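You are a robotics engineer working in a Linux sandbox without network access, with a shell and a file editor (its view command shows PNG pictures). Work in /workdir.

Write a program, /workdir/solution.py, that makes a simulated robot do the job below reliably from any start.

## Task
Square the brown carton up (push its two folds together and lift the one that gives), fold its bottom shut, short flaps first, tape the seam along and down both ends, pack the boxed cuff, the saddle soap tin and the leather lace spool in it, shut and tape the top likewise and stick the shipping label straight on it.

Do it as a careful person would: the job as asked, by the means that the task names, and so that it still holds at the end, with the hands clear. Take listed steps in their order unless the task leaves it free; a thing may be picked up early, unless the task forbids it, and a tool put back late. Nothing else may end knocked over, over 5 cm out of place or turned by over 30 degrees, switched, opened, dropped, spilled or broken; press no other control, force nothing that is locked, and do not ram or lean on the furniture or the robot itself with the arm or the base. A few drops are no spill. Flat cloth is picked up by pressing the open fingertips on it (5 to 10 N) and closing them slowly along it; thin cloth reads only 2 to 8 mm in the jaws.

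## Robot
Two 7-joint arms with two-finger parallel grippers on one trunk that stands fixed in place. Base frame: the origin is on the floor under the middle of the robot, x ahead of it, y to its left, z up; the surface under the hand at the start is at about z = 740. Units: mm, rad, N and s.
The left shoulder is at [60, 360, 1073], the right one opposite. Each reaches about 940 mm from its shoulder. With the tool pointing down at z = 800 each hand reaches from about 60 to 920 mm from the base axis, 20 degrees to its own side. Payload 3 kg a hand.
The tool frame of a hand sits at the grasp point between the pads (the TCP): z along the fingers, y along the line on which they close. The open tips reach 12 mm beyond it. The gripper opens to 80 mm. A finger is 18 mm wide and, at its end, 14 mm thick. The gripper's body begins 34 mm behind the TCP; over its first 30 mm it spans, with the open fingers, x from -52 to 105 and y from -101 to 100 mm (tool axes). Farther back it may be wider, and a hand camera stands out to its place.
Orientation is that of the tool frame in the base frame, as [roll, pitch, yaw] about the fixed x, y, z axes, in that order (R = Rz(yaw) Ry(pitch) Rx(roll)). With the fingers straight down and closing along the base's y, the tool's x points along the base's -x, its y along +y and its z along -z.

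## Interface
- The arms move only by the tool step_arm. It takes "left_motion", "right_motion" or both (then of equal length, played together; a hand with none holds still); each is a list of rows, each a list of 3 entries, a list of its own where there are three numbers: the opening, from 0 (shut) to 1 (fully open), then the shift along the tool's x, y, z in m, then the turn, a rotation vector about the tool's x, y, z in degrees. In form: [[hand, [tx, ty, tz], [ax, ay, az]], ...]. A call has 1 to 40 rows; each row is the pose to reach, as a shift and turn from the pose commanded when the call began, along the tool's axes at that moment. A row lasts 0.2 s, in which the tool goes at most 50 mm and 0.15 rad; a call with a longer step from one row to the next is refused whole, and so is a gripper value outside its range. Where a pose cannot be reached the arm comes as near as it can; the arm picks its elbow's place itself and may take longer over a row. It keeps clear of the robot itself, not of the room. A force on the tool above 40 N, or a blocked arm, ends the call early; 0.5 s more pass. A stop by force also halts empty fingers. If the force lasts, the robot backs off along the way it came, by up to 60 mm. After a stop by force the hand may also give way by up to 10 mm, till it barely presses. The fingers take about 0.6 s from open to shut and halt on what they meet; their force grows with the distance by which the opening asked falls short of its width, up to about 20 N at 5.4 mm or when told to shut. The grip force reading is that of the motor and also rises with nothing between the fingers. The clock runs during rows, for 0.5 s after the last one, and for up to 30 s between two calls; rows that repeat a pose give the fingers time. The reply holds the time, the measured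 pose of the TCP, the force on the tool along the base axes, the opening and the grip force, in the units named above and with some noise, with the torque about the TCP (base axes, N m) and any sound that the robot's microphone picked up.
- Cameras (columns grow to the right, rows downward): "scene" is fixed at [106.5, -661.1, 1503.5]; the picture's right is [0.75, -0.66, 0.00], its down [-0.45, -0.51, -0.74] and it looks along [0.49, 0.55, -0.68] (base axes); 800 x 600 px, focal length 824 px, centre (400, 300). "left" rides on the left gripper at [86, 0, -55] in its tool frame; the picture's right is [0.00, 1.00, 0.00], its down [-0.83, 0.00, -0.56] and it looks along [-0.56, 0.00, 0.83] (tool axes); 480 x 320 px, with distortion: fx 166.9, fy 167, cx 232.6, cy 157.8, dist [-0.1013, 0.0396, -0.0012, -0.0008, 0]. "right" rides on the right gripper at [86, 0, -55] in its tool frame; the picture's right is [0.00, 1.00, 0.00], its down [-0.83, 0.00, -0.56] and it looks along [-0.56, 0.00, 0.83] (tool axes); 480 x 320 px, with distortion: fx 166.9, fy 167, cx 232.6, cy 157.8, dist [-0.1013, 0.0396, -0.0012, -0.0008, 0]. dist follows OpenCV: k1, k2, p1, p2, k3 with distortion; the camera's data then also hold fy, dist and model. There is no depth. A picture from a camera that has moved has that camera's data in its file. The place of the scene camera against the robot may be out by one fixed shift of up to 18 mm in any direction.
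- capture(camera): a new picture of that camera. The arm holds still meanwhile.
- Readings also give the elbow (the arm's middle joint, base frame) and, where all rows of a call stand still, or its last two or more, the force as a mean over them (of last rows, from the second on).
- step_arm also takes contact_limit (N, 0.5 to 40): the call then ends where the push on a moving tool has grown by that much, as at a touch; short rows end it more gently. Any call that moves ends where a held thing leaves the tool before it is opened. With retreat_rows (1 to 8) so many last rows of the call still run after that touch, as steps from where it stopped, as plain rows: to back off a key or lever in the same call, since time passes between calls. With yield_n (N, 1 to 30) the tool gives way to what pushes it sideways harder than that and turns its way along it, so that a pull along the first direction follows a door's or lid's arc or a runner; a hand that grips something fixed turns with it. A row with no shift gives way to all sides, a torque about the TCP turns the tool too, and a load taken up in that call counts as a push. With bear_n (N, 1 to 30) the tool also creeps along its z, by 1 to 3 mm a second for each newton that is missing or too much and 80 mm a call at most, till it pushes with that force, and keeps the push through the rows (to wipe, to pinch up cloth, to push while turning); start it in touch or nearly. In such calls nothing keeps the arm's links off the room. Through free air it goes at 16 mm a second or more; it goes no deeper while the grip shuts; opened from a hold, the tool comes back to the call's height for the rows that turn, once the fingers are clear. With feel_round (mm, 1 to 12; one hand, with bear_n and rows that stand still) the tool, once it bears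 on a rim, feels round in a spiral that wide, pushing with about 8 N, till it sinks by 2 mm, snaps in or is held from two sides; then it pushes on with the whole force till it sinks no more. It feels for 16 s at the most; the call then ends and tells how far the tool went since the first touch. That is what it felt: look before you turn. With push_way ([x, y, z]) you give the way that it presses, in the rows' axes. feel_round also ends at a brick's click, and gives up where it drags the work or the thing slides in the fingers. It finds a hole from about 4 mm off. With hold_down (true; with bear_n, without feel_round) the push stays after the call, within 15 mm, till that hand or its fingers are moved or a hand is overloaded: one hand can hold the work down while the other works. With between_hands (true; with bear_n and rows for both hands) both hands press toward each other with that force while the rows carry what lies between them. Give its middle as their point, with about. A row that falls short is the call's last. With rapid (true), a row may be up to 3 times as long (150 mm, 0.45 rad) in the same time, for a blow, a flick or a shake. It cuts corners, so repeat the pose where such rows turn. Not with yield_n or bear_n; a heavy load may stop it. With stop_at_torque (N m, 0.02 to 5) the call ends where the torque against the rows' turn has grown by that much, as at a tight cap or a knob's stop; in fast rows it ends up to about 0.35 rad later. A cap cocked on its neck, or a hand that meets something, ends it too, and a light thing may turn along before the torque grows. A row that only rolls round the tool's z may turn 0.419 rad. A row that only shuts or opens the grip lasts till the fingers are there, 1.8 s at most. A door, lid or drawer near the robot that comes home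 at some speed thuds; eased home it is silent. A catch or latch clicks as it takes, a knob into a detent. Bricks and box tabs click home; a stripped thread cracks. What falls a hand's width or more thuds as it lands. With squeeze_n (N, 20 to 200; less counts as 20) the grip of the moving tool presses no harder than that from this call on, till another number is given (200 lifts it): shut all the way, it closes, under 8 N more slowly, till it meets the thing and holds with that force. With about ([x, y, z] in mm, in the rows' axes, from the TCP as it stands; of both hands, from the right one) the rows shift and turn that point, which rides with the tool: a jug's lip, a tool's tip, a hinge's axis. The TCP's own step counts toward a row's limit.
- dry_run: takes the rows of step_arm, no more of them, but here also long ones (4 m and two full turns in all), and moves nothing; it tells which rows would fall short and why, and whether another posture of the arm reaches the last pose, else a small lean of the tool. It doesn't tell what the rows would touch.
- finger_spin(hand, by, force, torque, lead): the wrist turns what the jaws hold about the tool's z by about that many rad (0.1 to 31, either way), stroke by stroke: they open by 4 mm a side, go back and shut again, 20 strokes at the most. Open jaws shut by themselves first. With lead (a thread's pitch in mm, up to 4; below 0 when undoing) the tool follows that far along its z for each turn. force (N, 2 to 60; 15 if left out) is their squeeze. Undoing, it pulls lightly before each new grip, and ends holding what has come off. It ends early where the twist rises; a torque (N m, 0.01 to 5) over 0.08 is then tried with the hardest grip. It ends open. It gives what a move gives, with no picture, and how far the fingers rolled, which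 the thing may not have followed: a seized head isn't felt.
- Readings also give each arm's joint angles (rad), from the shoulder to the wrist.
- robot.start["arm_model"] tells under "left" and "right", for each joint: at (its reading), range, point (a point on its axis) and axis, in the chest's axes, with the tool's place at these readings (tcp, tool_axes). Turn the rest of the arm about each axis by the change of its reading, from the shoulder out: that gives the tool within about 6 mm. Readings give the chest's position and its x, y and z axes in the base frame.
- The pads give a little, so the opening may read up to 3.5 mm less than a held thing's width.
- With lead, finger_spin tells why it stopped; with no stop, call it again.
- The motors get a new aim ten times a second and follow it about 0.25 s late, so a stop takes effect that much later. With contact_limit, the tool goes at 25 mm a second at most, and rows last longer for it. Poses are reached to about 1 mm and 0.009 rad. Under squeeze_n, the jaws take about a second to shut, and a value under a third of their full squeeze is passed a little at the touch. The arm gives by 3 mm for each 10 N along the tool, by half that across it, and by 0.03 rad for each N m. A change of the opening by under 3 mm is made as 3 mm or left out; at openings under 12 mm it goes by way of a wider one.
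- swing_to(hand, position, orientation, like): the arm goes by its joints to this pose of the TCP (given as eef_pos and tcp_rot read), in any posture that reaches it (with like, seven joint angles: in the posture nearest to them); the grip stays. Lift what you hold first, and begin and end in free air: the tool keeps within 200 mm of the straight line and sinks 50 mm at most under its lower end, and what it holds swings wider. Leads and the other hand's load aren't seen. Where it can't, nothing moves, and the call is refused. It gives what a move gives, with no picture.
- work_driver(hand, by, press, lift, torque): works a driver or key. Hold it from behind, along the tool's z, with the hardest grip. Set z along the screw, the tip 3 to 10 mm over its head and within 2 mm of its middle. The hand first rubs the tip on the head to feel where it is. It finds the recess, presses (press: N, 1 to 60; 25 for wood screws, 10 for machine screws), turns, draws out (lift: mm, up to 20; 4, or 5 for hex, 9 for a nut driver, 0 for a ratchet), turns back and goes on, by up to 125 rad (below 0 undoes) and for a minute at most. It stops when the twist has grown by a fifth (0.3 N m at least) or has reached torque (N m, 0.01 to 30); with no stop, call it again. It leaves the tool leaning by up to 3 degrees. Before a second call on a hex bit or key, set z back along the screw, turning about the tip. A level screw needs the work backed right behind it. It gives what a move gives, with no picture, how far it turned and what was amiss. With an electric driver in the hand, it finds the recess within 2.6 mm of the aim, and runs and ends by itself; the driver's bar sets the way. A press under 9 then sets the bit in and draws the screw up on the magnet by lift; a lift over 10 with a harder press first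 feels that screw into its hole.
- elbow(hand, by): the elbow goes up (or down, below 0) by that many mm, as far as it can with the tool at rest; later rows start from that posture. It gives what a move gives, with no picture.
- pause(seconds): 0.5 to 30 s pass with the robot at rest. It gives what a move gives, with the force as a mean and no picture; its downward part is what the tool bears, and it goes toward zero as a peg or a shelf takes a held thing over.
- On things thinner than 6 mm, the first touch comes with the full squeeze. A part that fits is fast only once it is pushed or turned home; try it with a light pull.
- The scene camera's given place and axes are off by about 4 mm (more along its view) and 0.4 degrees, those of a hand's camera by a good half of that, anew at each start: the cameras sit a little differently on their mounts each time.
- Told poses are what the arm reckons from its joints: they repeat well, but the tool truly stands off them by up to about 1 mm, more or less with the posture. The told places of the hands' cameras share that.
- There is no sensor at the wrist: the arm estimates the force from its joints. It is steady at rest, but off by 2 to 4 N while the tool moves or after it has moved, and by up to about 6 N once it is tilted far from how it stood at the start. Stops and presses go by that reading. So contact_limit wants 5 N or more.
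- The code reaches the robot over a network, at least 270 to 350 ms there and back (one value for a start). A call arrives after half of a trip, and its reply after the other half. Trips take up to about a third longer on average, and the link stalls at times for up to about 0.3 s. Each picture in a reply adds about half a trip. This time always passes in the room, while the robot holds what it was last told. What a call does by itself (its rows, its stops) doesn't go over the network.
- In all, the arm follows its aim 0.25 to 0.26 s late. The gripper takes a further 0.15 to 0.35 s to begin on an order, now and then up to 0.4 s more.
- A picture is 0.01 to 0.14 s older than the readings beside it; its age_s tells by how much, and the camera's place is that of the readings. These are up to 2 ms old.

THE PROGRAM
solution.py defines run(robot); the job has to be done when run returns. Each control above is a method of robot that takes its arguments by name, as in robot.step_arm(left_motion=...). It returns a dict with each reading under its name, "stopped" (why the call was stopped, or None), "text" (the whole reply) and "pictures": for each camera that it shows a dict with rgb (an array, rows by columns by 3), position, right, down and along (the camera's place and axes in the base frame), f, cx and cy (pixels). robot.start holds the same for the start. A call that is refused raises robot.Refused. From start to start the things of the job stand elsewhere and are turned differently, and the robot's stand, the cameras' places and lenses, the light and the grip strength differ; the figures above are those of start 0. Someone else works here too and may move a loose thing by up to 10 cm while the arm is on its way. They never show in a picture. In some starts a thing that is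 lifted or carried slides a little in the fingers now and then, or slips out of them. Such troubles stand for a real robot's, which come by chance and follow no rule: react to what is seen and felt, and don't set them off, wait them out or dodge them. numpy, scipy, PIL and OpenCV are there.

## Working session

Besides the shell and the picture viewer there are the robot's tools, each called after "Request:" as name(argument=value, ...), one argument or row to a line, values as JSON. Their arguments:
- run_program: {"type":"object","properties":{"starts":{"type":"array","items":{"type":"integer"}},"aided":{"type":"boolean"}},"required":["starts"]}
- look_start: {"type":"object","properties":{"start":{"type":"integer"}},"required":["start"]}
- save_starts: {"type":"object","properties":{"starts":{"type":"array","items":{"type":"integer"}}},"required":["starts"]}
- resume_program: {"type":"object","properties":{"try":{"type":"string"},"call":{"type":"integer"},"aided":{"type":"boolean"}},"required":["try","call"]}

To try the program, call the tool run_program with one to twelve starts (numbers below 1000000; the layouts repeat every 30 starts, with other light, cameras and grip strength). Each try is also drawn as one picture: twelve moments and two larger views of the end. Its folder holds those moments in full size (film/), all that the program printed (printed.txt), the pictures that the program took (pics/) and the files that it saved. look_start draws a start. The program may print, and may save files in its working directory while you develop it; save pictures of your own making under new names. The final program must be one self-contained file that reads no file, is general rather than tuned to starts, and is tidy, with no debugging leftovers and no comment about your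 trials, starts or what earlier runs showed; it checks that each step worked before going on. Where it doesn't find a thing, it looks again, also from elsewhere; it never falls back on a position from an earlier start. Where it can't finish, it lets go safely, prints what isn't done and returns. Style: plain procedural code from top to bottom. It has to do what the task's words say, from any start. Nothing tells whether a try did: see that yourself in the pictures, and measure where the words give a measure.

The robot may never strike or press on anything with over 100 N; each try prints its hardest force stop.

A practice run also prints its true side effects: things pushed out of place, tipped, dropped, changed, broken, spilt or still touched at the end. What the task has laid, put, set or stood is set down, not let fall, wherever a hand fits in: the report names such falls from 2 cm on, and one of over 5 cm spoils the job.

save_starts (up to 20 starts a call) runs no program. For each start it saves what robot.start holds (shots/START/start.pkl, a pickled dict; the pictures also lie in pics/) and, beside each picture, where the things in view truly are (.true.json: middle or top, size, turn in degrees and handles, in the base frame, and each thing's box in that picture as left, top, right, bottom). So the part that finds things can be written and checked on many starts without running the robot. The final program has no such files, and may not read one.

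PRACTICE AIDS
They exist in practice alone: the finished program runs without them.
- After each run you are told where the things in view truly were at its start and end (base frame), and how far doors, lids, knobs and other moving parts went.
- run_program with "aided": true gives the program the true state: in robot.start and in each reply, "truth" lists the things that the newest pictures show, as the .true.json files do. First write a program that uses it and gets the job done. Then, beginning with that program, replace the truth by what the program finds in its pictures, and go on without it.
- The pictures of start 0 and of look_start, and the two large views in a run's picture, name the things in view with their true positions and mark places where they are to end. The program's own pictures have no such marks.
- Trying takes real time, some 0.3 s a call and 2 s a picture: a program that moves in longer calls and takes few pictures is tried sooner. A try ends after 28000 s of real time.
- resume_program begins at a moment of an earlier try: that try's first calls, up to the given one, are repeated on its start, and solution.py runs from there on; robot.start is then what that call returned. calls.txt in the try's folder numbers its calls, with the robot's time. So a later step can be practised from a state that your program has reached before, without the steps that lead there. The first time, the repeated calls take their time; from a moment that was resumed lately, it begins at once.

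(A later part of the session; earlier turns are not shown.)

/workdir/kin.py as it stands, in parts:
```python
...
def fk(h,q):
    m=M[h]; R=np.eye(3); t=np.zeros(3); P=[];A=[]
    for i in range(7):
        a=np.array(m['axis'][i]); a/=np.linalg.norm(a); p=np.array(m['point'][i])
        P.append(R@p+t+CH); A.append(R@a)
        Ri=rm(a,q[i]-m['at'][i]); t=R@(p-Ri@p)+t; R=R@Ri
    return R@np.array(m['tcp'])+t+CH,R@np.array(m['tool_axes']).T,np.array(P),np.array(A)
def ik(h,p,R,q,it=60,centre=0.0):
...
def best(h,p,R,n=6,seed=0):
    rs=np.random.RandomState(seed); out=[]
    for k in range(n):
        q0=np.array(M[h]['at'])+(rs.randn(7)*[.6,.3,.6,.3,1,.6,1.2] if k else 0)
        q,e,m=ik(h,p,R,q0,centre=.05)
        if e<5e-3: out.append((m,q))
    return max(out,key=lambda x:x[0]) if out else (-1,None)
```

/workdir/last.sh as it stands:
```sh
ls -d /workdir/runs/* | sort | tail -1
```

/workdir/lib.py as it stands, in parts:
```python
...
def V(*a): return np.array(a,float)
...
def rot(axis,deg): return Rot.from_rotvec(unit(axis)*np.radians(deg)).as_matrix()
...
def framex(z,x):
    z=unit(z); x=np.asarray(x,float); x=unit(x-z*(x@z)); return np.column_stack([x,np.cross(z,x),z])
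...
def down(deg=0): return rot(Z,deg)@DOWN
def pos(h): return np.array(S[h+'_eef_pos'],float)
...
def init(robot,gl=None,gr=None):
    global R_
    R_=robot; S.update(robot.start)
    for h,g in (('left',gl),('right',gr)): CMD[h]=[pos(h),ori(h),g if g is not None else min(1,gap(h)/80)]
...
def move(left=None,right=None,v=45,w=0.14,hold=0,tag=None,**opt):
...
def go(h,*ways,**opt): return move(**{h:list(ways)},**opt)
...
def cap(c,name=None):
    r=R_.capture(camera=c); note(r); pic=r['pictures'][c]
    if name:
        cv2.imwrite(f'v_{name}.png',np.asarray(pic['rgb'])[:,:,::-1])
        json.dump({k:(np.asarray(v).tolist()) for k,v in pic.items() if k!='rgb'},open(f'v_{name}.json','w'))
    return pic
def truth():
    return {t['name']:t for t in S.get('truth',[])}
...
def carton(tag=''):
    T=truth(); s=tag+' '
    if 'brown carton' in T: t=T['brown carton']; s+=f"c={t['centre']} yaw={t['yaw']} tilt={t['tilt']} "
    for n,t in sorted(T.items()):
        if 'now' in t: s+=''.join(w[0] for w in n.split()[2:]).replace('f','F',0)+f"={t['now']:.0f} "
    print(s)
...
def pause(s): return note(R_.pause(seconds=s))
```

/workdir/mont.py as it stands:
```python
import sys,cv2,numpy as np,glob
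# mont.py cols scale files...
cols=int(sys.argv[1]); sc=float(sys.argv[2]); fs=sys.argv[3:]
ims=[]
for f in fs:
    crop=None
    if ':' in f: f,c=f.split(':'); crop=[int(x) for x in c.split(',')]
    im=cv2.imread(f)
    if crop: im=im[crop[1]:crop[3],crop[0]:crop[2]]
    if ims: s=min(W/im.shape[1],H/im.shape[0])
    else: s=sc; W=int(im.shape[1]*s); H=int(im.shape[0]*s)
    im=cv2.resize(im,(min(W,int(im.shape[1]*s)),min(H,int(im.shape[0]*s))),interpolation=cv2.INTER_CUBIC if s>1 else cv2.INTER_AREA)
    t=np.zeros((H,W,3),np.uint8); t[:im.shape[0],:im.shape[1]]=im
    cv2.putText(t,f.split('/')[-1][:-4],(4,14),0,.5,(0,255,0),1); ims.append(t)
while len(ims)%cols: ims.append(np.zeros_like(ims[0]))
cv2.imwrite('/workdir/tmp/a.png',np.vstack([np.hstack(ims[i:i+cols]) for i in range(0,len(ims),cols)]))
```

Request:
run_program(
  starts=[26],
  aided=true,
)

```text
start 26: the program ran to its end; ended at 44 s after 31 calls; force stops 0; side effects: order carton right is still touched; order carton back is still touched; order carton left is still touched; order lace is still touched; picture: runs/009_start26/film.png
truly, at the start (base frame, mm): brown carton middle [500.0, 95.0, 742.0], turned -90.0 degrees; boxed cuff middle [588.0, 428.0, 758.0], turned -116.0 degrees; brown carton inside top [455.0, 95.0, 818.0], turned -90.0 degrees; saddle soap tin middle [660.0, 239.0, 753.0], turned -30.0 degrees; leather lace spool middle [465.0, 386.0, 758.0], turned 152.0 degrees; shipping label middle [610.0, -365.0, 815.0], turned -90.0 degrees; brown carton back wall middle [500.0, -55.0, 751.0], turned to 178.0 degrees (shut 90.0, open 0.0); brown carton back bottom flap middle [411.0, -55.0, 751.0], turned to 0.0 degrees (shut 90.0, open 0.0); brown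 carton back top flap middle [589.0, -55.0, 751.0], turned to 0.0 degrees (shut 90.0, open 0.0); red tape gun middle [440.0, -381.0, 769.0], turned 90.0 degrees; brown carton front bottom flap middle [411.0, 95.0, 742.0], turned to 0.0 degrees (shut 90.0, open 0.0); brown carton front top flap middle [589.0, 95.0, 742.0], turned to 0.0 degrees (shut 90.0, open 0.0); brown carton left wall middle [500.0, 125.0, 748.0], turned to 2.0 degrees (shut 90.0, open 0.0); label feeder middle [636.0, -365.0, 777.0], turned -90.0 degrees; brown carton left bottom flap middle [415.0, 125.0, 748.0], turned to 0.0 degrees (shut 90.0, open 0.0); brown carton left top flap middle [585.0, 125.0, 748.0], turned to 0.0 degrees (shut 90.0, open 0.0)
truly, at the end (base frame, mm): brown carton middle [469.0, 137.0, 745.0], turned -86.0 degrees; boxed cuff middle [588.0, 428.0, 758.0], turned -116.0 degrees; brown carton inside top [425.0, 132.0, 822.0], turned -86.0 degrees; saddle soap tin middle [660.0, 239.0, 753.0], turned -30.0 degrees; leather lace spool middle [465.0, 384.0, 758.0], turned 153.0 degrees; shipping label middle [610.0, -365.0, 815.0], turned -90.0 degrees; brown carton left wall middle [462.0, 228.0, 824.0], turned to 79.1 degrees (shut 90.0, open 0.0); brown carton back wall middle [472.0, 105.0, 895.0], turned to 100.9 degrees (shut 90.0, open 0.0); brown carton right wall middle [478.0, 15.0, 816.0], turned to 79.1 degrees (shut 90.0, open 0.0); brown carton left bottom flap middle [378.0, 221.0, 823.0], turned to 0.0 degrees (shut 90.0, open 0.0); brown carton left top flap middle [547.0, 234.0, 824.0], turned to 0.0 degrees (shut 90.0, open 0.0); brown carton right bottom flap middle [394.0, 8.0, 816.0], turned to 0.0 degrees (shut 90.0, open 0.0); brown carton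 right top flap middle [563.0, 21.0, 816.0], turned to 0.0 degrees (shut 90.0, open 0.0); brown carton back bottom flap middle [383.0, 98.0, 895.0], turned to 0.0 degrees (shut 90.0, open 0.0); brown carton back top flap middle [560.0, 111.0, 895.0], turned to 0.0 degrees (shut 90.0, open 0.0); brown carton front bottom flap middle [381.0, 131.0, 745.0], turned to 0.0 degrees (shut 90.0, open 0.0)
truly, parts that move: brown carton back wall turns from 90 (shut) to 0 (open) degrees: 178 at the start, 100.9 to 178 on the way, 100.9 at the end; brown carton back bottom flap turns from 90 (shut) to 0 (open) degrees: 0 at the start, 0 to 0 on the way, 0 at the end; brown carton back top flap turns from 90 (shut) to 0 (open) degrees: 0 at the start, 0 to 0 on the way, 0 at the end; brown carton front bottom flap turns from 90 (shut) to 0 (open) degrees: 0 at the start, 0 to 0 on the way, 0 at the end; brown carton front top flap turns from 90 (shut) to 0 (open) degrees: 0 at the start, 0 to 0.1 on the way, 0.1 at the end; brown carton left wall turns from 90 (shut) to 0 (open) degrees: 2 at the start, 2 to 79.1 on the way, 79.1 at the end; brown carton left bottom flap turns from 90 (shut) to 0 (open) degrees: 0 at the start, 0 to 0 on the way, 0 at the end; brown carton left top flap turns from 90 (shut) to 0 (open) degrees: 0 at the start, 0 to 0 on the way, 0 at the end
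, 742.0] yaw=-90.0 tilt=0 bbf=0 btf=0 bw=178 fbf=0 ftf=0 lbf=0 ltf=0 lw=2 
[14] slide L p=[470.7, 143.7, 763.8] e=[-0.2, -0.7, 1.4] a=0.5 F=[-0.7, -2.4, 5.7] g=80.0 
 c=[468.0, 140.0, 742.0] yaw=-86.0 tilt=0 bbf=0 btf=0 bw=178 fbf=0 ftf=0 lbf=0 ltf=0 lw=2 
 c=[468.0, 140.0, 742.0] yaw=-86.0 tilt=0 bbf=0 btf=0 bw=178 fbf=0 ftf=0 lbf=0 ltf=0 lw=2 
[19] over L p=[459.0, 265.0, 860.4] e=[-0.3, 0.3, 0.4] a=0.3 F=[-0.3, 0.1, -1.9] g=48.0 R p=[485.5, -109.7, 859.4] e=[0.1, -0.3, -0.6] a=0.3 F=[-1.3, 1.0, 1.6] g=40.0 
[20] low L p=[458.7, 265.3, 759.6] e=[-0.6, 0.6, 1.6] a=0.8 F=[0.1, -0.7, 6.6] g=48.0 R p=[484.9, -106.8, 770.4] e=[-0.3, -0.4, 0.4] a=0.2 F=[-0.6, 4.0, 0.3] g=40.0 
[23] tr R p=[484.8, -107.0, 757.7] e=[0.0, 0.0, 0.0] a=0.0 F=[-1.4, 2.0, 0.4] g=40.0  STOP:stopped in row 1 (right hand): the force on the tool changed by as much as was asked; the 
[26] push R p=[484.1, -89.6, 758.2] e=[0.0, 0.0, 0.0] a=0.0 F=[-1.3, 1.2, 0.5] g=40.4  STOP:stopped in row 1 (right hand): the force on the tool changed by as much as was asked; the 
 c=[468.0, 146.0, 745.0] yaw=-86.0 tilt=2 bbf=0 btf=0 bw=178 fbf=0 ftf=0 lbf=0 ltf=0 lw=2 
[28] sq R p=[484.3, -87.3, 758.2] e=[0.5, -1.7, 0.0] a=0.4 F=[-0.4, -4.1, 0.6] g=41.1 
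[29] 5 R p=[484.4, -87.6, 770.5] e=[0.6, -2.5, -0.4] a=0.4 F=[-1.1, -3.8, -0.2] g=40.9 
 c=[468.0, 148.0, 749.0] yaw=-86.0 tilt=0 bbf=0 btf=0 bw=178 fbf=0 ftf=0 lbf=0 ltf=0 lw=2 
[31] 10 R p=[484.4, -86.6, 783.4] e=[0.7, -3.2, -0.2] a=0.3 F=[-1.8, -4.1, -0.9] g=41.2 
 c=[468.0, 148.0, 752.0] yaw=-86.0 tilt=2 bbf=0 btf=0 bw=178 fbf=0 ftf=0 lbf=0 ltf=0 lw=2 
[33] 20 R p=[484.0, -81.7, 808.8] e=[0.8, -4.9, 0.7] a=0.2 F=[0.0, -11.1, 1.4] g=42.0 
 c=[468.0, 151.0, 760.0] yaw=-86.0 tilt=6 bbf=0 btf=0 bw=178 fbf=0 ftf=0 lbf=0 ltf=0 lw=2 
[36] 30 R p=[482.8, -70.4, 832.3] e=[0.2, -2.6, 0.1] a=0.3 F=[-1.0, -4.3, 0.8] g=40.8 
 c=[468.0, 147.0, 746.0] yaw=-86.0 tilt=2 bbf=0 btf=0 bw=149 fbf=0 ftf=0 lbf=0 ltf=0 lw=31 rbf=0 
[38] 45 R p=[481.6, -46.5, 864.4] e=[0.7, -2.1, 1.5] a=0.4 F=[-1.0, -1.7, 2.2] g=40.6 
 c=[468.0, 145.0, 745.0] yaw=-86.0 tilt=2 bbf=0 btf=0 bw=133 fbf=0 ftf=0 lbf=0 ltf=0 lw=47 rbf=0 
[40] 60 R p=[479.0, -15.9, 888.1] e=[0.2, -2.1, 1.7] a=0.4 F=[-1.2, -3.5, 6.4] g=40.6 
 c=[468.0, 145.0, 746.0] yaw=-86.0 tilt=2 bbf=0 btf=0 bw=118 fbf=0 ftf=0 lbf=0 ltf=0 lw=62 rbf=0 
[43] 75 R p=[477.1, 19.1, 904.7] e=[0.8, -2.7, 3.5] a=0.2 F=[0.1, -5.3, 4.8] g=40.8 
 c=[469.0, 137.0, 745.0] yaw=-86.0 tilt=2 bbf=0 btf=0 bw=101 fbf=0 ftf=0 lbf=0 ltf=0 lw=79 rbf=0
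```

```bash
cd /workdir && D=$(bash last.sh); echo $D; head -8 $D/printed.txt; tail -3 $D/calls.txt; python3 mont.py 3 2 $(for n in a c20 c30 c45 c60 c75; do echo $D/v_$n.png:230,190,490,400; done)
```

```text
/workdir/runs/009_start26
[5] touch L p=[500.9, 94.4, 764.4] e=[0.0, 0.0, 0.0] a=0.0 F=[-1.0, 1.0, 2.4] g=80.0  STOP:stopped in row 1 (left hand): the force on the tool changed by as much as was asked; the c
[7] press L p=[501.0, 94.6, 764.0] e=[0.1, 0.2, 1.6] a=0.2 F=[-1.6, -0.7, 4.6] g=80.0 
[9] turn L p=[500.4, 94.9, 764.1] e=[-0.5, 0.5, 1.7] a=0.2 F=[0.0, 2.5, 4.8] g=80.0 
 c=[501.0, 95.0, 742.0] yaw=-90.0 tilt=0 bbf=0 btf=0 bw=178 fbf=0 ftf=0 lbf=0 ltf=0 lw=2 
[11] turn L p=[501.4, 94.6, 764.0] e=[0.5, 0.2, 1.6] a=0.4 F=[2.0, 1.1, 3.6] g=80.0 
 c=[499.0, 95.0, 742.0] yaw=-90.0 tilt=0 bbf=0 btf=0 bw=178 fbf=0 ftf=0 lbf=0 ltf=0 lw=2 
[14] slide L p=[470.7, 143.7, 763.8] e=[-0.2, -0.7, 1.4] a=0.5 F=[-0.7, -2.4, 5.7] g=80.0 
 c=[468.0, 140.0, 742.0] yaw=-86.0 tilt=0 bbf=0 btf=0 bw=178 fbf=0 ftf=0 lbf=0 ltf=0 lw=2 
29 40.9 s capture
30 43.0 s step_arm
31 43.5 s capture
```

View /workdir/tmp/a.png

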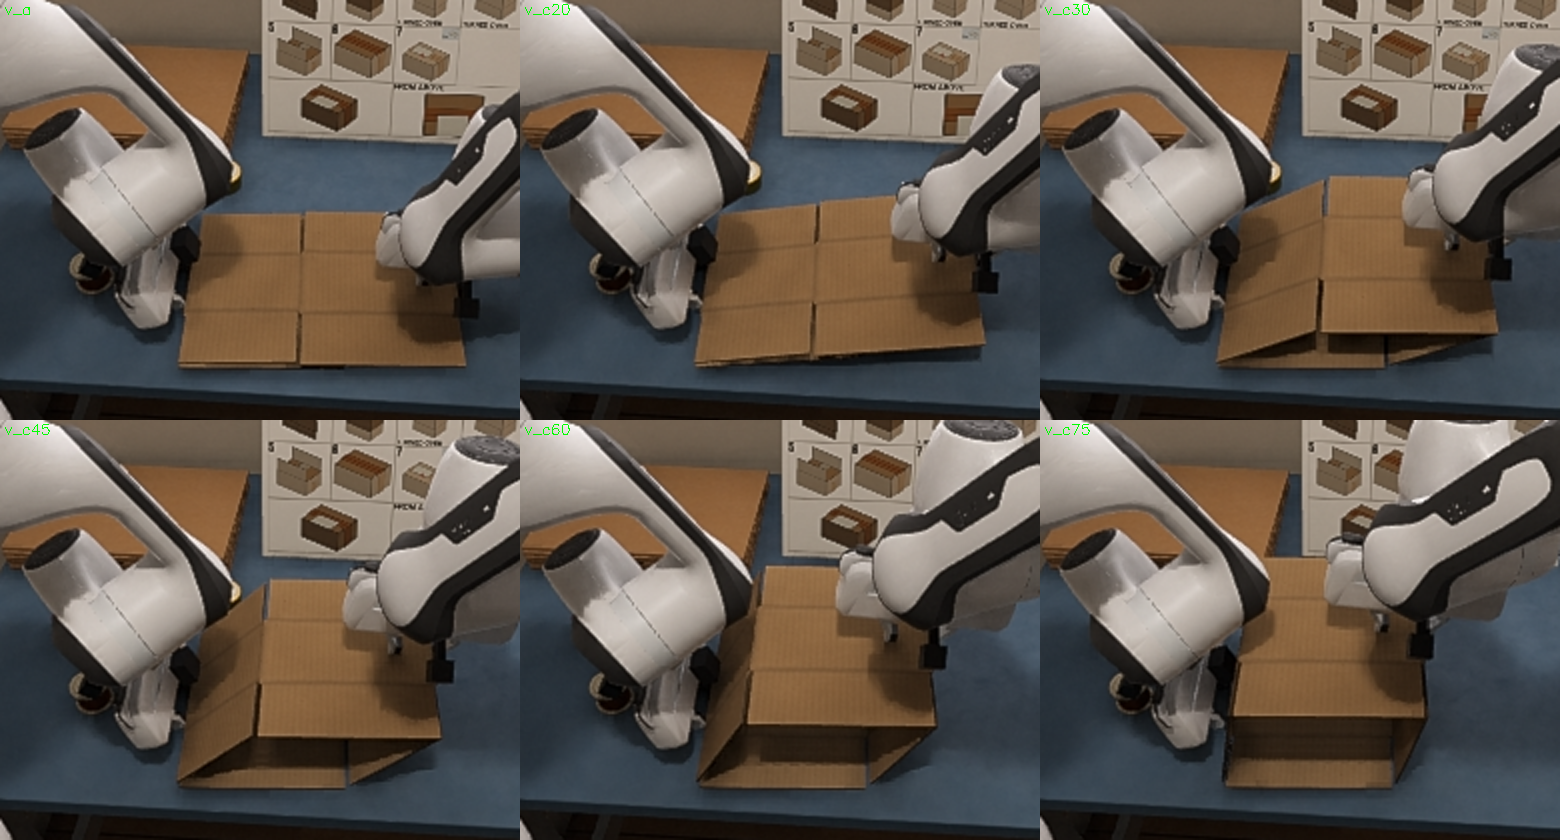

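```bash
cd /workdir && cat > solution.py <<'E'
import sys; sys.path.insert(0,'/workdir')
from lib import *
def run(robot):
    init(robot,gr=.5)
    u=rot(Z,-86)@X
    a0=77; p0=pos('right'); e=lambda a:(u*np.cos(np.radians(a))+Z*np.sin(np.radians(a)))
    H=p0-150*e(a0)
    arc=lambda a,d=0: H+(150-d)*e(a)
    go('right',arc(82,6),hold=2,tag='press');carton()
    go('left',pos('left')-u*60+Z*150,tag='away');carton()
    go('left',pos('left')-u*100+Z*50)
    a=82
    for top in (110,130,150,165):
        go('right',*[arc(x,6) for x in np.arange(a,top+.1,4)],arc(top,6),tag=str(top));carton()
        go('right',*[arc(x,4) for x in np.arange(top,top-31,-5)],tag='back30');carton()
        go('right',*[arc(x,4) for x in np.arange(top-30,max(85,top-50)-1,-5)],tag='back50') if top>120 else 0;carton()
        a=max(85,top-50)
    cap('scene','a')
    go('right',*[arc(x,-5) for x in np.arange(a,79,-5)],tag='back');carton()
    go('right',pos('right')+Z*40+u*40); cap('scene','b');carton(); pause(20);carton()
E
```

```text
(no output)
```

Request:
resume_program(
  try="009_start26",
  call=31,
  aided=true,
)

```text
start 26: the program ran to its end; ended at 102 s after 19 calls; force stops 4, the hardest at 51 N; side effects: none; picture: runs/010_start26/film.png
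truly, at the start (base frame, mm): brown carton middle [500.0, 95.0, 742.0], turned -90.0 degrees; boxed cuff middle [588.0, 428.0, 758.0], turned -116.0 degrees; brown carton inside top [455.0, 95.0, 818.0], turned -90.0 degrees; saddle soap tin middle [660.0, 239.0, 753.0], turned -30.0 degrees; leather lace spool middle [465.0, 386.0, 758.0], turned 152.0 degrees; shipping label middle [610.0, -365.0, 815.0], turned -90.0 degrees; brown carton back wall middle [500.0, -55.0, 751.0], turned to 178.0 degrees (shut 90.0, open 0.0); brown carton back bottom flap middle [411.0, -55.0, 751.0], turned to 0.0 degrees (shut 90.0, open 0.0); brown carton back top flap middle [589.0, -55.0, 751.0], turned to 0.0 degrees (shut 90.0, open 0.0); red tape gun middle [440.0, -381.0, 769.0], turned 90.0 degrees; brown carton front bottom flap middle [411.0, 95.0, 742.0], turned to 0.0 degrees (shut 90.0, open 0.0); brown carton front top flap middle [589.0, 95.0, 742.0], turned to 0.0 degrees (shut 90.0, open 0.0); brown carton left wall middle [500.0, 125.0, 748.0], turned to 2.0 degrees (shut 90.0, open 0.0); label feeder middle [636.0, -365.0, 777.0], turned -90.0 degrees; brown carton left bottom flap middle [415.0, 125.0, 748.0], turned to 0.0 degrees (shut 90.0, open 0.0); brown carton left top flap middle [585.0, 125.0, 748.0], turned to 0.0 degrees (shut 90.0, open 0.0)
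truly, at the end (base frame, mm): brown carton middle [472.0, 164.0, 742.0], turned -85.0 degrees; boxed cuff middle [588.0, 428.0, 758.0], turned -116.0 degrees; brown carton inside top [428.0, 161.0, 818.0], turned -85.0 degrees; saddle soap tin middle [660.0, 239.0, 753.0], turned -30.0 degrees; leather lace spool middle [465.0, 385.0, 758.0], turned 153.0 degrees; shipping label middle [610.0, -365.0, 815.0], turned -90.0 degrees; brown carton right wall middle [481.0, 59.0, 819.0], turned to 90.6 degrees (shut 90.0, open 0.0); brown carton right bottom flap middle [396.0, 52.0, 819.0], turned to 0.0 degrees (shut 90.0, open 0.0); brown carton right top flap middle [565.0, 66.0, 819.0], turned to 0.0 degrees (shut 90.0, open 0.0); brown carton back wall middle [472.0, 166.0, 895.0], turned to 89.4 degrees (shut 90.0, open 0.0); brown carton back bottom flap middle [383.0, 159.0, 895.0], turned to 0.1 degrees (shut 90.0, open 0.0); brown carton left wall middle [463.0, 272.0, 819.0], turned to 90.6 degrees (shut 90.0, open 0.0); brown carton back top flap middle [560.0, 173.0, 895.0], turned to 0.1 degrees (shut 90.0, open 0.0); brown carton left bottom flap middle [379.0, 265.0, 819.0], turned to 0.0 degrees (shut 90.0, open 0.0); brown carton left top flap middle [548.0, 279.0, 819.0], turned to 0.0 degrees (shut 90.0, open 0.0); brown carton front bottom flap middle [384.0, 157.0, 742.0], turned to 0.2 degrees (shut 90.0, open 0.0)
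truly, parts that move: brown carton back wall turns from 90 (shut) to 0 (open) degrees: 178 at the start, 45 to 178 on the way, 89.4 at the end; brown carton back bottom flap turns from 90 (shut) to 0 (open) degrees: 0 at the start, 0 to 0.1 on the way, 0.1 at the end; brown carton back top flap turns from 90 (shut) to 0 (open) degrees: 0 at the start, 0 to 0.1 on the way, 0.1 at the end; brown carton front bottom flap turns from 90 (shut) to 0 (open) degrees: 0 at the start, 0 to 0.2 on the way, 0.2 at the end; brown carton front top flap turns from 90 (shut) to 0 (open) degrees: 0 at the start, 0 to 0.2 on the way, 0.2 at the end; brown carton left wall turns from 90 (shut) to 0 (open) degrees: 2 at the start, 2 to 135 on the way, 90.6 at the end; brown carton left bottom flap turns from 90 (shut) to 0 (open) degrees: 0 at the start, 0 to 0 on the way, 0 at the end; brown carton left top flap turns from 90 (shut) to 0 (open) degrees: 0 at the start, 0 to 0 on the way, 0 at the end
bw=97 fbf=0 ftf=0 lbf=0 ltf=0 lw=83 rbf=0 
[57] 130 R p=[467.0, 146.6, 867.4] e=[-1.8, 1.6, -1.6] a=0.3 F=[0.3, 1.3, 1.3] g=40.0 
 c=[470.0, 140.0, 742.0] yaw=-86.0 tilt=0 bbf=0 btf=0 bw=48 fbf=0 ftf=0 lbf=0 ltf=0 lw=132 rbf=0 
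[60] back30 R p=[471.7, 80.2, 902.6] e=[-1.8, 2.2, 0.2] a=0.5 F=[-1.6, 2.8, 5.1] g=40.2 
 c=[469.0, 142.0, 742.0] yaw=-86.0 tilt=0 bbf=0 btf=0 bw=78 fbf=0 ftf=0 lbf=0 ltf=0 lw=102 rbf=0 
[61] back50 R p=[475.0, 41.3, 905.5] e=[-1.1, 1.3, 1.4] a=0.7 F=[-3.2, 0.8, 10.1] g=40.0 
 c=[469.0, 142.0, 742.0] yaw=-86.0 tilt=0 bbf=0 btf=0 bw=93 fbf=0 ftf=0 lbf=0 ltf=0 lw=87 rbf=0 
[66] 150 R p=[470.5, 169.9, 862.2] e=[0.0, 0.0, 0.0] a=0.0 F=[-0.9, 1.9, 2.6] g=40.0  STOP:stopped in row 17 (right hand): the force on the tool passed its limit at 51 N (the readin
 c=[473.0, 159.0, 742.0] yaw=-86.0 tilt=0 bbf=0 btf=0 bw=45 fbf=0 ftf=0 lbf=0 ltf=0 lw=135 rbf=0 
[67] back30 R p=[472.4, 175.1, 861.9] e=[0.0, 0.0, 0.0] a=0.0 F=[-0.6, 0.9, 5.5] g=40.0  STOP:stopped in row 2 (right hand): the force on the tool passed its limit at 50 N (the reading
 c=[474.0, 165.0, 742.0] yaw=-86.0 tilt=0 bbf=0 btf=0 bw=45 fbf=0 ftf=0 lbf=0 ltf=0 lw=135 rbf=0 
[69] back50 R p=[473.2, 78.8, 902.8] e=[-0.3, 0.8, 0.4] a=0.4 F=[-1.0, 1.7, 4.2] g=40.2 
 c=[472.0, 154.0, 742.0] yaw=-86.0 tilt=0 bbf=0 btf=0 bw=79 fbf=0 ftf=0 lbf=0 ltf=0 lw=101 rbf=0 
[73] 165 R p=[473.0, 171.6, 861.4] e=[0.0, 0.0, 0.0] a=0.0 F=[-0.6, 2.4, 4.8] g=40.0  STOP:stopped in row 14 (right hand): the force on the tool passed its limit at 49 N (the readin
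 c=[476.0, 172.0, 742.0] yaw=-85.0 tilt=0 bbf=0 btf=0 bw=45 fbf=0 ftf=0 lbf=0 ltf=0 lw=135 rbf=0 
[74] back30 R p=[476.2, 178.5, 860.7] e=[0.0, 0.0, 0.0] a=0.0 F=[-3.5, 2.2, 5.7] g=40.0  STOP:stopped in row 2 (right hand): the force on the tool passed its limit at 44 N (the reading
 c=[478.0, 179.0, 742.0] yaw=-85.0 tilt=0 bbf=0 btf=0 bw=45 fbf=0 ftf=0 lbf=0 ltf=0 lw=135 rbf=0 
[76] back50 R p=[469.8, 114.7, 890.9] e=[-1.1, 0.5, -0.1] a=0.2 F=[-0.7, 3.3, 1.3] g=40.0 
 c=[472.0, 164.0, 742.0] yaw=-85.0 tilt=0 bbf=0 btf=0 bw=65 fbf=0 ftf=0 lbf=0 ltf=0 lw=115 rbf=0 
[79] back R p=[475.6, 27.0, 911.6] e=[-1.5, 1.2, 0.3] a=0.2 F=[-1.2, 1.0, 0.1] g=40.0 
 c=[472.0, 164.0, 742.0] yaw=-85.0 tilt=0 bbf=0 btf=0 bw=89 fbf=0 lbf=0 ltf=0 lw=91 rbf=0 rtf=0 rw=91 
 c=[472.0, 164.0, 742.0] yaw=-85.0 tilt=0 bbf=0 btf=0 bw=89 fbf=0 ftf=0 lbf=0 ltf=0 lw=91 rbf=0 rw=91 
 c=[472.0, 164.0, 742.0] yaw=-85.0 tilt=0 bbf=0 btf=0 bw=89 fbf=0 ftf=0 lbf=0 ltf=0 lw=91 rbf=0 rw=91
```

```bash
cd /workdir
cat >> lib.py <<'E'
def sqposes(c,u,r,half,al=40,off=V(0,0,0)):
    a=np.radians(al); out=[]
    for d in (u,-u):
        R=framex(d*np.cos(a)-r*np.sin(a),-(d*np.sin(a)+r*np.cos(a)))
        out.append((c+off-d*(half+12*np.cos(a)+9*np.sin(a)),R))
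    return out
def both(ps,**o): return move(left=[p[0] for p in ps],right=[p[1] for p in ps],**o)
E
cat > solution.py <<'E'
import sys; sys.path.insert(0,'/workdir')
from lib import *
def run(robot):
    init(robot)
    u=rot(Z,-85)@X; v=np.cross(Z,u); c=V(472,165.5,819); k=-u
    r0=rot(k,-40)@Z; off=Z*30
    L,Rr=sqposes(c+Z*90,u,Z,150)
    move(left=[L+(.8,)],right=[Rr+(.8,)],tag='pre')
    both([sqposes(c+Z*20,u,r0,135,off=off),sqposes(c,u,r0,116,off=off)],tag='near'); print(S['left_joint angles'],S['right_joint angles'])
    both([sqposes(c,u,r0,105,off=off)],v=4,hold=2,tag='sq');carton()
    ps=[sqposes(c+Z*20,u,r0,105,off=off)]
    for a in range(5,91,5):
        Q=rot(k,a); h=127*np.sin(np.radians(a))+79*np.cos(np.radians(a))
        ps.append(sqposes(V(c[0],c[1],740+h+15),u,Q@r0,105,off=Q@off))
    both(ps[:10],tag='half');cap('scene','a');carton()
    both(ps[10:],tag='full');cap('scene','b');carton(); print(S['left_joint angles'],S['right_joint angles'])
    c2=V(c[0],c[1],867)
    both([sqposes(c2,u,Q@r0,105,off=Q@off)],v=5,hold=2,tag='down');carton()
    both([sqposes(c2,u,Q@r0,135,off=Q@off),sqposes(c2+Z*120,u,Z,170)],v=15,tag='off');cap('scene','c');carton()
    for n,t in truth().items():
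        if 'carton' in n: print(n,t.get('centre'),t.get('pivot'),t.get('handles'))
E
```

```text
(no output)
```

Request:
resume_program(
  try="010_start26",
  call=50,
  aided=true,
)

```text
start 26: the program ran to its end; ended at 125 s after 10 calls; force stops 4, the hardest at 51 N; side effects: none; picture: runs/011_start26/film.png
truly, at the start (base frame, mm): brown carton middle [500.0, 95.0, 742.0], turned -90.0 degrees; boxed cuff middle [588.0, 428.0, 758.0], turned -116.0 degrees; brown carton inside top [455.0, 95.0, 818.0], turned -90.0 degrees; saddle soap tin middle [660.0, 239.0, 753.0], turned -30.0 degrees; leather lace spool middle [465.0, 386.0, 758.0], turned 152.0 degrees; shipping label middle [610.0, -365.0, 815.0], turned -90.0 degrees; brown carton back wall middle [500.0, -55.0, 751.0], turned to 178.0 degrees (shut 90.0, open 0.0); brown carton back bottom flap middle [411.0, -55.0, 751.0], turned to 0.0 degrees (shut 90.0, open 0.0); brown carton back top flap middle [589.0, -55.0, 751.0], turned to 0.0 degrees (shut 90.0, open 0.0); red tape gun middle [440.0, -381.0, 769.0], turned 90.0 degrees; brown carton front bottom flap middle [411.0, 95.0, 742.0], turned to 0.0 degrees (shut 90.0, open 0.0); brown carton front top flap middle [589.0, 95.0, 742.0], turned to 0.0 degrees (shut 90.0, open 0.0); brown carton left wall middle [500.0, 125.0, 748.0], turned to 2.0 degrees (shut 90.0, open 0.0); label feeder middle [636.0, -365.0, 777.0], turned -90.0 degrees; brown carton left bottom flap middle [415.0, 125.0, 748.0], turned to 0.0 degrees (shut 90.0, open 0.0); brown carton left top flap middle [585.0, 125.0, 748.0], turned to 0.0 degrees (shut 90.0, open 0.0)
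truly, at the end (base frame, mm): brown carton middle [433.0, 171.0, 742.0], turned -86.0 degrees; boxed cuff middle [588.0, 428.0, 758.0], turned -116.0 degrees; saddle soap tin middle [660.0, 239.0, 753.0], turned -30.0 degrees; leather lace spool middle [465.0, 385.0, 758.0], turned 153.0 degrees; shipping label middle [610.0, -365.0, 815.0], turned -90.0 degrees; brown carton left wall middle [426.0, 272.0, 819.0], turned to 86.1 degrees (shut 90.0, open 0.0); brown carton right wall middle [441.0, 59.0, 818.0], turned to 86.1 degrees (shut 90.0, open 0.0); brown carton left top flap middle [511.0, 277.0, 819.0], turned to 1.3 degrees (shut 90.0, open 0.0); brown carton right top flap middle [525.0, 66.0, 818.0], turned to 1.4 degrees (shut 90.0, open 0.0); brown carton back wall middle [434.0, 161.0, 895.0], turned to 93.9 degrees (shut 90.0, open 0.0); brown carton back top flap middle [522.0, 167.0, 895.0], turned to 0.1 degrees (shut 90.0, open 0.0); brown carton left bottom flap middle [341.0, 266.0, 819.0], turned to 0.0 degrees (shut 90.0, open 0.0); brown carton right bottom flap middle [356.0, 53.0, 818.0], turned to 0.0 degrees (shut 90.0, open 0.0); brown carton back bottom flap middle [345.0, 155.0, 895.0], turned to 0.1 degrees (shut 90.0, open 0.0); brown carton front top flap middle [522.0, 177.0, 743.0], turned to 1.2 degrees (shut 90.0, open 0.0); brown carton front bottom flap middle [344.0, 165.0, 742.0], turned to 0.6 degrees (shut 90.0, open 0.0)
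truly, parts that move: brown carton back wall turns from 90 (shut) to 0 (open) degrees: 178 at the start, 45 to 178 on the way, 93.9 at the end; brown carton back bottom flap turns from 90 (shut) to 0 (open) degrees: 0 at the start, 0 to 0.1 on the way, 0.1 at the end; brown carton back top flap turns from 90 (shut) to 0 (open) degrees: 0 at the start, 0 to 0.1 on the way, 0.1 at the end; brown carton front bottom flap turns from 90 (shut) to 0 (open) degrees: 0 at the start, 0 to 0.6 on the way, 0.6 at the end; brown carton front top flap turns from 90 (shut) to 0 (open) degrees: 0 at the start, 0 to 1.2 on the way, 1.2 at the end; brown carton left wall turns from 90 (shut) to 0 (open) degrees: 2 at the start, 2 to 135 on the way, 86.1 at the end; brown carton left bottom flap turns from 90 (shut) to 0 (open) degrees: 0 at the start, 0 to 0 on the way, 0 at the end; brown carton left top flap turns from 90 (shut) to 0 (open) degrees: 0 at the start, 0 to 4.2 on the way, 1.3 at the end
[112] sq L p=[460.9, 288.8, 849.0] e=[-0.6, 3.8, 0.0] a=0.4 F=[1.4, 7.7, -2.4] g=64.0 R p=[483.5, 42.4, 848.4] e=[1.0, -3.6, -0.6] a=0.5 F=[-1.3, -0.9, 3.4] g=64.0 
 c=[472.0, 164.0, 742.0] yaw=-85.0 tilt=0 bbf=0 btf=0 bw=90 fbf=0 ftf=0 lbf=0 ltf=0 lw=90 rbf=0 rtf=0 rw=90 
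[115] half L p=[481.3, 290.1, 922.0] e=[-1.4, 3.2, 0.1] a=0.6 F=[1.3, 6.2, -5.3] g=64.0 R p=[504.4, 44.8, 921.8] e=[0.8, -3.0, -0.1] a=0.2 F=[-1.0, -2.4, 0.2] g=64.0 
 c=[446.0, 164.0, 771.0] yaw=-84.0 tilt=13 bbf=0 btf=0 bw=90 ftf=1 lbf=0 ltf=0 lw=90 rbf=0 rtf=0 rw=90 
[118] full L p=[490.7, 289.8, 882.0] e=[-0.7, 2.2, 0.0] a=0.2 F=[2.1, 0.5, -4.7] g=64.0 R p=[512.7, 48.1, 882.3] e=[0.4, -0.5, 0.3] a=0.3 F=[-1.7, -0.3, 1.1] g=64.0 
 c=[433.0, 171.0, 742.0] yaw=-86.0 tilt=0 bbf=0 btf=0 bw=94 fbf=1 ftf=1 lbf=0 ltf=3 lw=86 rbf=0 rtf=4 rw=86 
[0.524, 0.579, -0.745, 2.126, 1.033, 1.765, -1.878] [0.44, 0.648, 0.016, 1.81, 1.14, 1.358, -1.45]
[121] down L p=[490.8, 289.3, 868.0] e=[-0.6, 1.7, 1.0] a=0.2 F=[1.3, 1.3, -2.9] g=64.0 R p=[513.8, 48.1, 872.4] e=[1.5, -0.5, 5.4] a=0.6 F=[-2.2, -1.6, 13.8] g=65.5 
 c=[433.0, 171.0, 742.0] yaw=-86.0 tilt=0 bbf=0 btf=0 bw=94 fbf=1 ftf=1 lbf=0 ltf=4 lw=86 rbf=0 rtf=3 rw=86 
[124] off L p=[455.0, 350.9, 987.9] e=[-0.9, 1.1, 0.9] a=0.2 F=[3.1, 1.3, -3.8] g=64.0 R p=[487.9, -19.1, 987.2] e=[-0.2, -0.3, 0.2] a=0.4 F=[-2.4, 2.1, -0.2] g=64.0 
 c=[433.0, 171.0, 742.0] yaw=-86.0 tilt=0 bbf=0 btf=0 bw=94 fbf=1 ftf=1 lbf=0 ltf=1 lw=86 rbf=0 rtf=1 rw=86 
brown carton [433.0, 171.0, 742.0] None None
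brown carton left wall [426.0, 272.0, 819.0] [426.0, 266.0, 893.0] None
brown carton right wall [441.0, 59.0, 818.0] [440.0, 66.0, 743.0] None
brown carton left top flap [511.0, 277.0, 819.0] [473.0, 276.0, 819.0] [[541.0, 279.0, 819.0]]
brown carton right top flap [525.0, 66.0, 818.0] [487.0, 62.0, 818.0] [[555.0, 69.0, 818.0]]
brown carton back wall [434.0, 161.0, 895.0] [441.0, 56.0, 893.0] None
brown carton back top flap [522.0, 167.0, 895.0] [484.0, 164.0, 895.0] [[552.0, 169.0, 895.0]]
brown carton left bottom flap [341.0, 266.0, 819.0] [379.0, 269.0, 819.0] [[312.0, 263.0, 843.0]]
brown carton right bottom flap [356.0, 53.0, 818.0] [394.0, 56.0, 818.0] [[326.0, 53.0, 794.0]]
brown carton back bottom flap [345.0, 155.0, 895.0] [383.0, 157.0, 895.0] [[318.0, 119.0, 895.0]]
brown carton front top flap [522.0, 177.0, 743.0] [484.0, 174.0, 742.0] [[551.0, 179.0, 743.0]]
brown carton front bottom flap [344.0, 165.0, 742.0] [383.0, 167.0, 742.0] [[312.0, 196.0, 742.0]]
```

```bash
cd /workdir && D=$(bash last.sh); head -3 $D/printed.txt; python3 mont.py 3 2 $(for n in a b c; do echo $D/v_$n.png:230,170,490,400; done)
```

```text
[106] pre L p=[457.2, 330.9, 909.6] e=[-0.4, 1.1, 0.6] a=0.2 F=[2.4, 1.0, -4.2] g=64.0 R p=[486.4, 0.6, 909.3] e=[0.0, -0.6, 0.3] a=0.3 F=[-2.3, 3.8, 2.1] g=64.0 
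[110] near L p=[460.2, 297.2, 849.2] e=[-0.4, 1.2, 0.2] a=0.3 F=[2.3, -0.1, -2.3] g=64.0 R p=[483.9, 34.4, 849.1] e=[0.5, -0.6, 0.1] a=0.4 F=[-1.5, 3.9, 1.7] g=64.0 
[0.744, 0.211, -0.852, 2.749, 1.918, 1.094, -3.641] [0.691, 0.398, -0.007, 2.288, 2.445, 0.67, -3.644]
```

View /workdir/tmp/a.png

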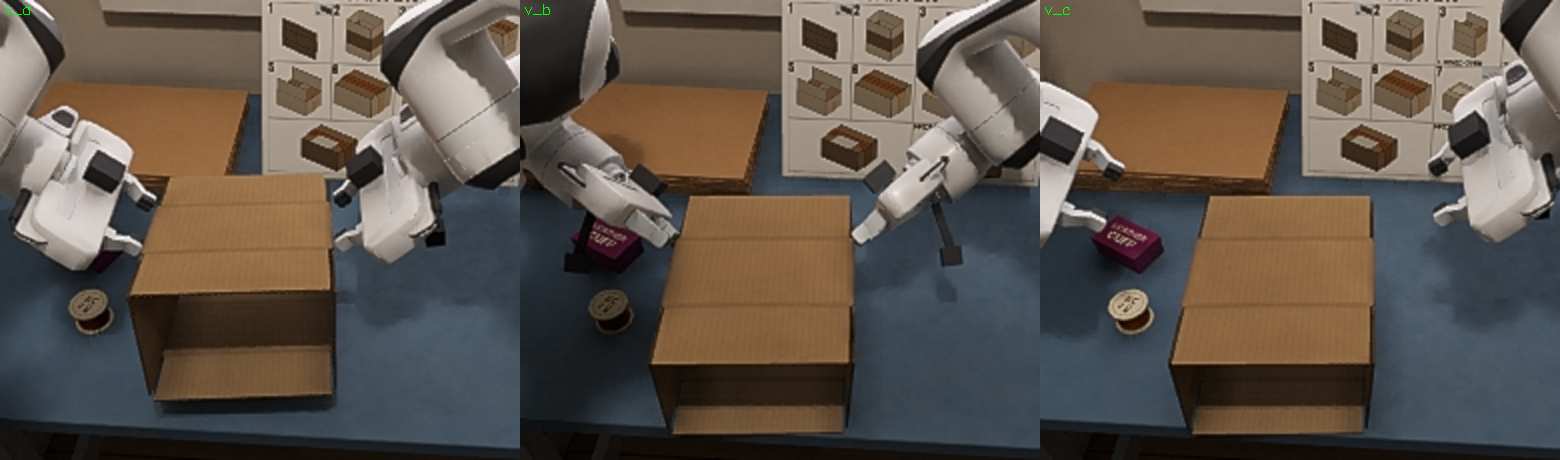

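```bash
cd /workdir && python3 -c "
from kin import *; from lib import *
np.set_printoptions(precision=2,suppress=True,linewidth=150)
c=V(470,100,860)
for h,d in (('left',-Y),('right',Y)):
  for al,sg in ((40,1),(25,1),(20,-1),(0,-1)):
    print(h,al,'camera', 'out' if sg>0 else 'up')
    q=None
    for ra in (45,20,0,-20,-45):
        r=rot(Y,ra)@Z; a=np.radians(al)
        R=framex(d*np.cos(a)-r*np.sin(a),-sg*(d*np.sin(a)+r*np.cos(a))); p=c-d*122
        if q is None: m,q=best(h,p,R); e=0
        else: q,e,m=ik(h,p,R,q,centre=.05)
        if q is not None and ra%45==0: print('   ',ra,round(m,2),round(e,3),q,fk(h,q)[2][3].round())
"
```

```text
left 40 camera out
    45 0.8 0 [ 0.11  0.42 -0.13  2.24  0.92  1.42 -1.84] [ 264.  348. 1327.]
    0 0.48 0.0 [ 0.05  0.18  0.02  2.55  1.31  0.91 -2.61] [ 196.  351. 1370.]
    -45 0.0 0.109 [ 0.29  0.15 -0.21  2.71  2.04  0.98 -3.65] [ 185.  340. 1374.]
left 25 camera out
    45 0.75 0 [ 0.1   0.46 -0.18  2.29  1.14  1.5  -1.97] [ 272.  354. 1321.]
    0 0.53 0.0 [-0.09  0.28  0.05  2.51  1.37  1.17 -2.76] [ 227.  371. 1353.]
    -45 0.0 0.076 [-0.04  0.27 -0.02  2.63  1.75  1.22 -3.65] [ 223.  367. 1356.]
left 20 camera up
    45 0.73 0 [ 0.07  0.47 -0.18  2.31  1.2   1.53  1.14] [ 276.  359. 1318.]
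    0 0.55 0.0 [-0.04  0.33 -0.03  2.49  1.39  1.27  0.34] [ 239.  370. 1346.]
    -45 0.45 0.0 [-0.19  0.32  0.1   2.59  1.66  1.27 -0.58] [ 235.  386. 1347.]
left 0 camera up
    45 0.65 0 [-0.12  0.54 -0.05  2.38  1.41  1.63  1.  ] [ 290.  393. 1302.]
    0 0.65 0.0 [-0.3   0.54  0.13  2.39  1.37  1.55  0.23] [ 285.  420. 1302.]
    -45 0.65 0.0 [-0.35  0.54  0.17  2.39  1.35  1.53 -0.55] [ 284.  427. 1301.]
right 40 camera out
    45 0.9 0 [ 0.35  0.49  0.04  2.13  1.19  1.22 -1.67] [ 267. -280. 1313.]
    0 0.68 0.0 [ 0.4   0.31  0.16  2.36  1.65  0.67 -2.51] [ 213. -280. 1350.]
    -45 0.0 0.0 [ 1.29  0.34 -0.64  2.5   2.58  0.86 -3.65] [ 155. -212. 1348.]
right 25 camera out
    45 0.82 0 [ 0.31  0.49  0.05  2.22  1.46  1.26 -1.86] [ 270. -288. 1312.]
    0 0.66 0.0 [ 0.27  0.37  0.19  2.37  1.79  0.94 -2.72] [ 237. -294. 1339.]
    -45 0.0 0.032 [ 0.75  0.35 -0.25  2.49  2.31  1.11 -3.65] [ 208. -249. 1342.]
right 20 camera up
    45 0.79 0 [0.27 0.5  0.09 2.25 1.54 1.27 1.23] [ 274. -294. 1311.]
    0 0.67 0.0 [0.12 0.41 0.31 2.37 1.79 0.99 0.36] [ 253. -312. 1332.]
    -45 0.59 0.0 [-0.07  0.44  0.51  2.45  2.13  0.98 -0.67] [ 261. -333. 1329.]
right 0 camera up
    45 0.71 0 [-0.08  0.61  0.4   2.33  1.77  1.3   0.98] [ 304. -348. 1290.]
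    0 0.71 0.0 [-0.14  0.62  0.46  2.33  1.75  1.27  0.19] [ 307. -358. 1287.]
    -45 0.71 0.0 [-0.13  0.62  0.45  2.33  1.75  1.27 -0.6 ] [ 306. -357. 1287.]
```

```bash
cd /workdir && cat >> lib.py <<'E'
def sqposes(c,u,r,half,al=15,off=V(0,0,0)):
    a=np.radians(al); out=[]
    for d in (u,-u):
        R=framex(d*np.cos(a)-r*np.sin(a),(d*np.sin(a)+r*np.cos(a)))
        out.append((c+off-d*(half+12*np.cos(a)+9*np.sin(a)),R))
    return out
E
cat > solution.py <<'E'
import sys; sys.path.insert(0,'/workdir')
from lib import *
def run(robot):
    init(robot)
    u=rot(Z,-85)@X; v=np.cross(Z,u); c=V(472,165.5,819); k=-u
    r0=rot(k,-35)@Z; off=Z*30
    L,Rr=sqposes(c+Z*130,u,Z,170)
    move(left=[(L[0],down(),.8),L],right=[(Rr[0],down(),0),Rr],tag='pre')
    both([sqposes(c+Z*20,u,r0,135,off=off),sqposes(c,u,r0,116,off=off)],tag='near'); print(S['left_joint angles'],S['right_joint angles'])
    H=102
    both([sqposes(c,u,r0,H,off=off)],v=4,hold=2,tag='sq');carton();cap('left','l');cap('right','r')
    ps=[sqposes(c+Z*20,u,r0,H,off=off)]
    for a in range(5,91,5):
        Q=rot(k,a); h=127*np.sin(np.radians(a))+79*np.cos(np.radians(a))
        ps.append(sqposes(V(c[0],c[1]-40*a/90,740+h+15),u,Q@r0,H,off=Q@off))
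    both(ps[:10],tag='half');cap('scene','a');carton()
    both(ps[10:],tag='full');cap('scene','b');carton(); print(S['left_joint angles'],S['right_joint angles'])
    c2=V(c[0],c[1]-40,867)
    both([sqposes(c2,u,Q@r0,H,off=Q@off)],v=5,hold=2,tag='down');carton()
    both([sqposes(c2,u,Q@r0,135,off=Q@off),sqposes(c2+Z*120,u,Z,170)],v=15,tag='off');cap('scene','c');carton()
    for n,t in truth().items():
        if 'carton' in n: print(n,t.get('centre'),t.get('pivot'),t.get('handles'))
E
```

```text
(no output)
```

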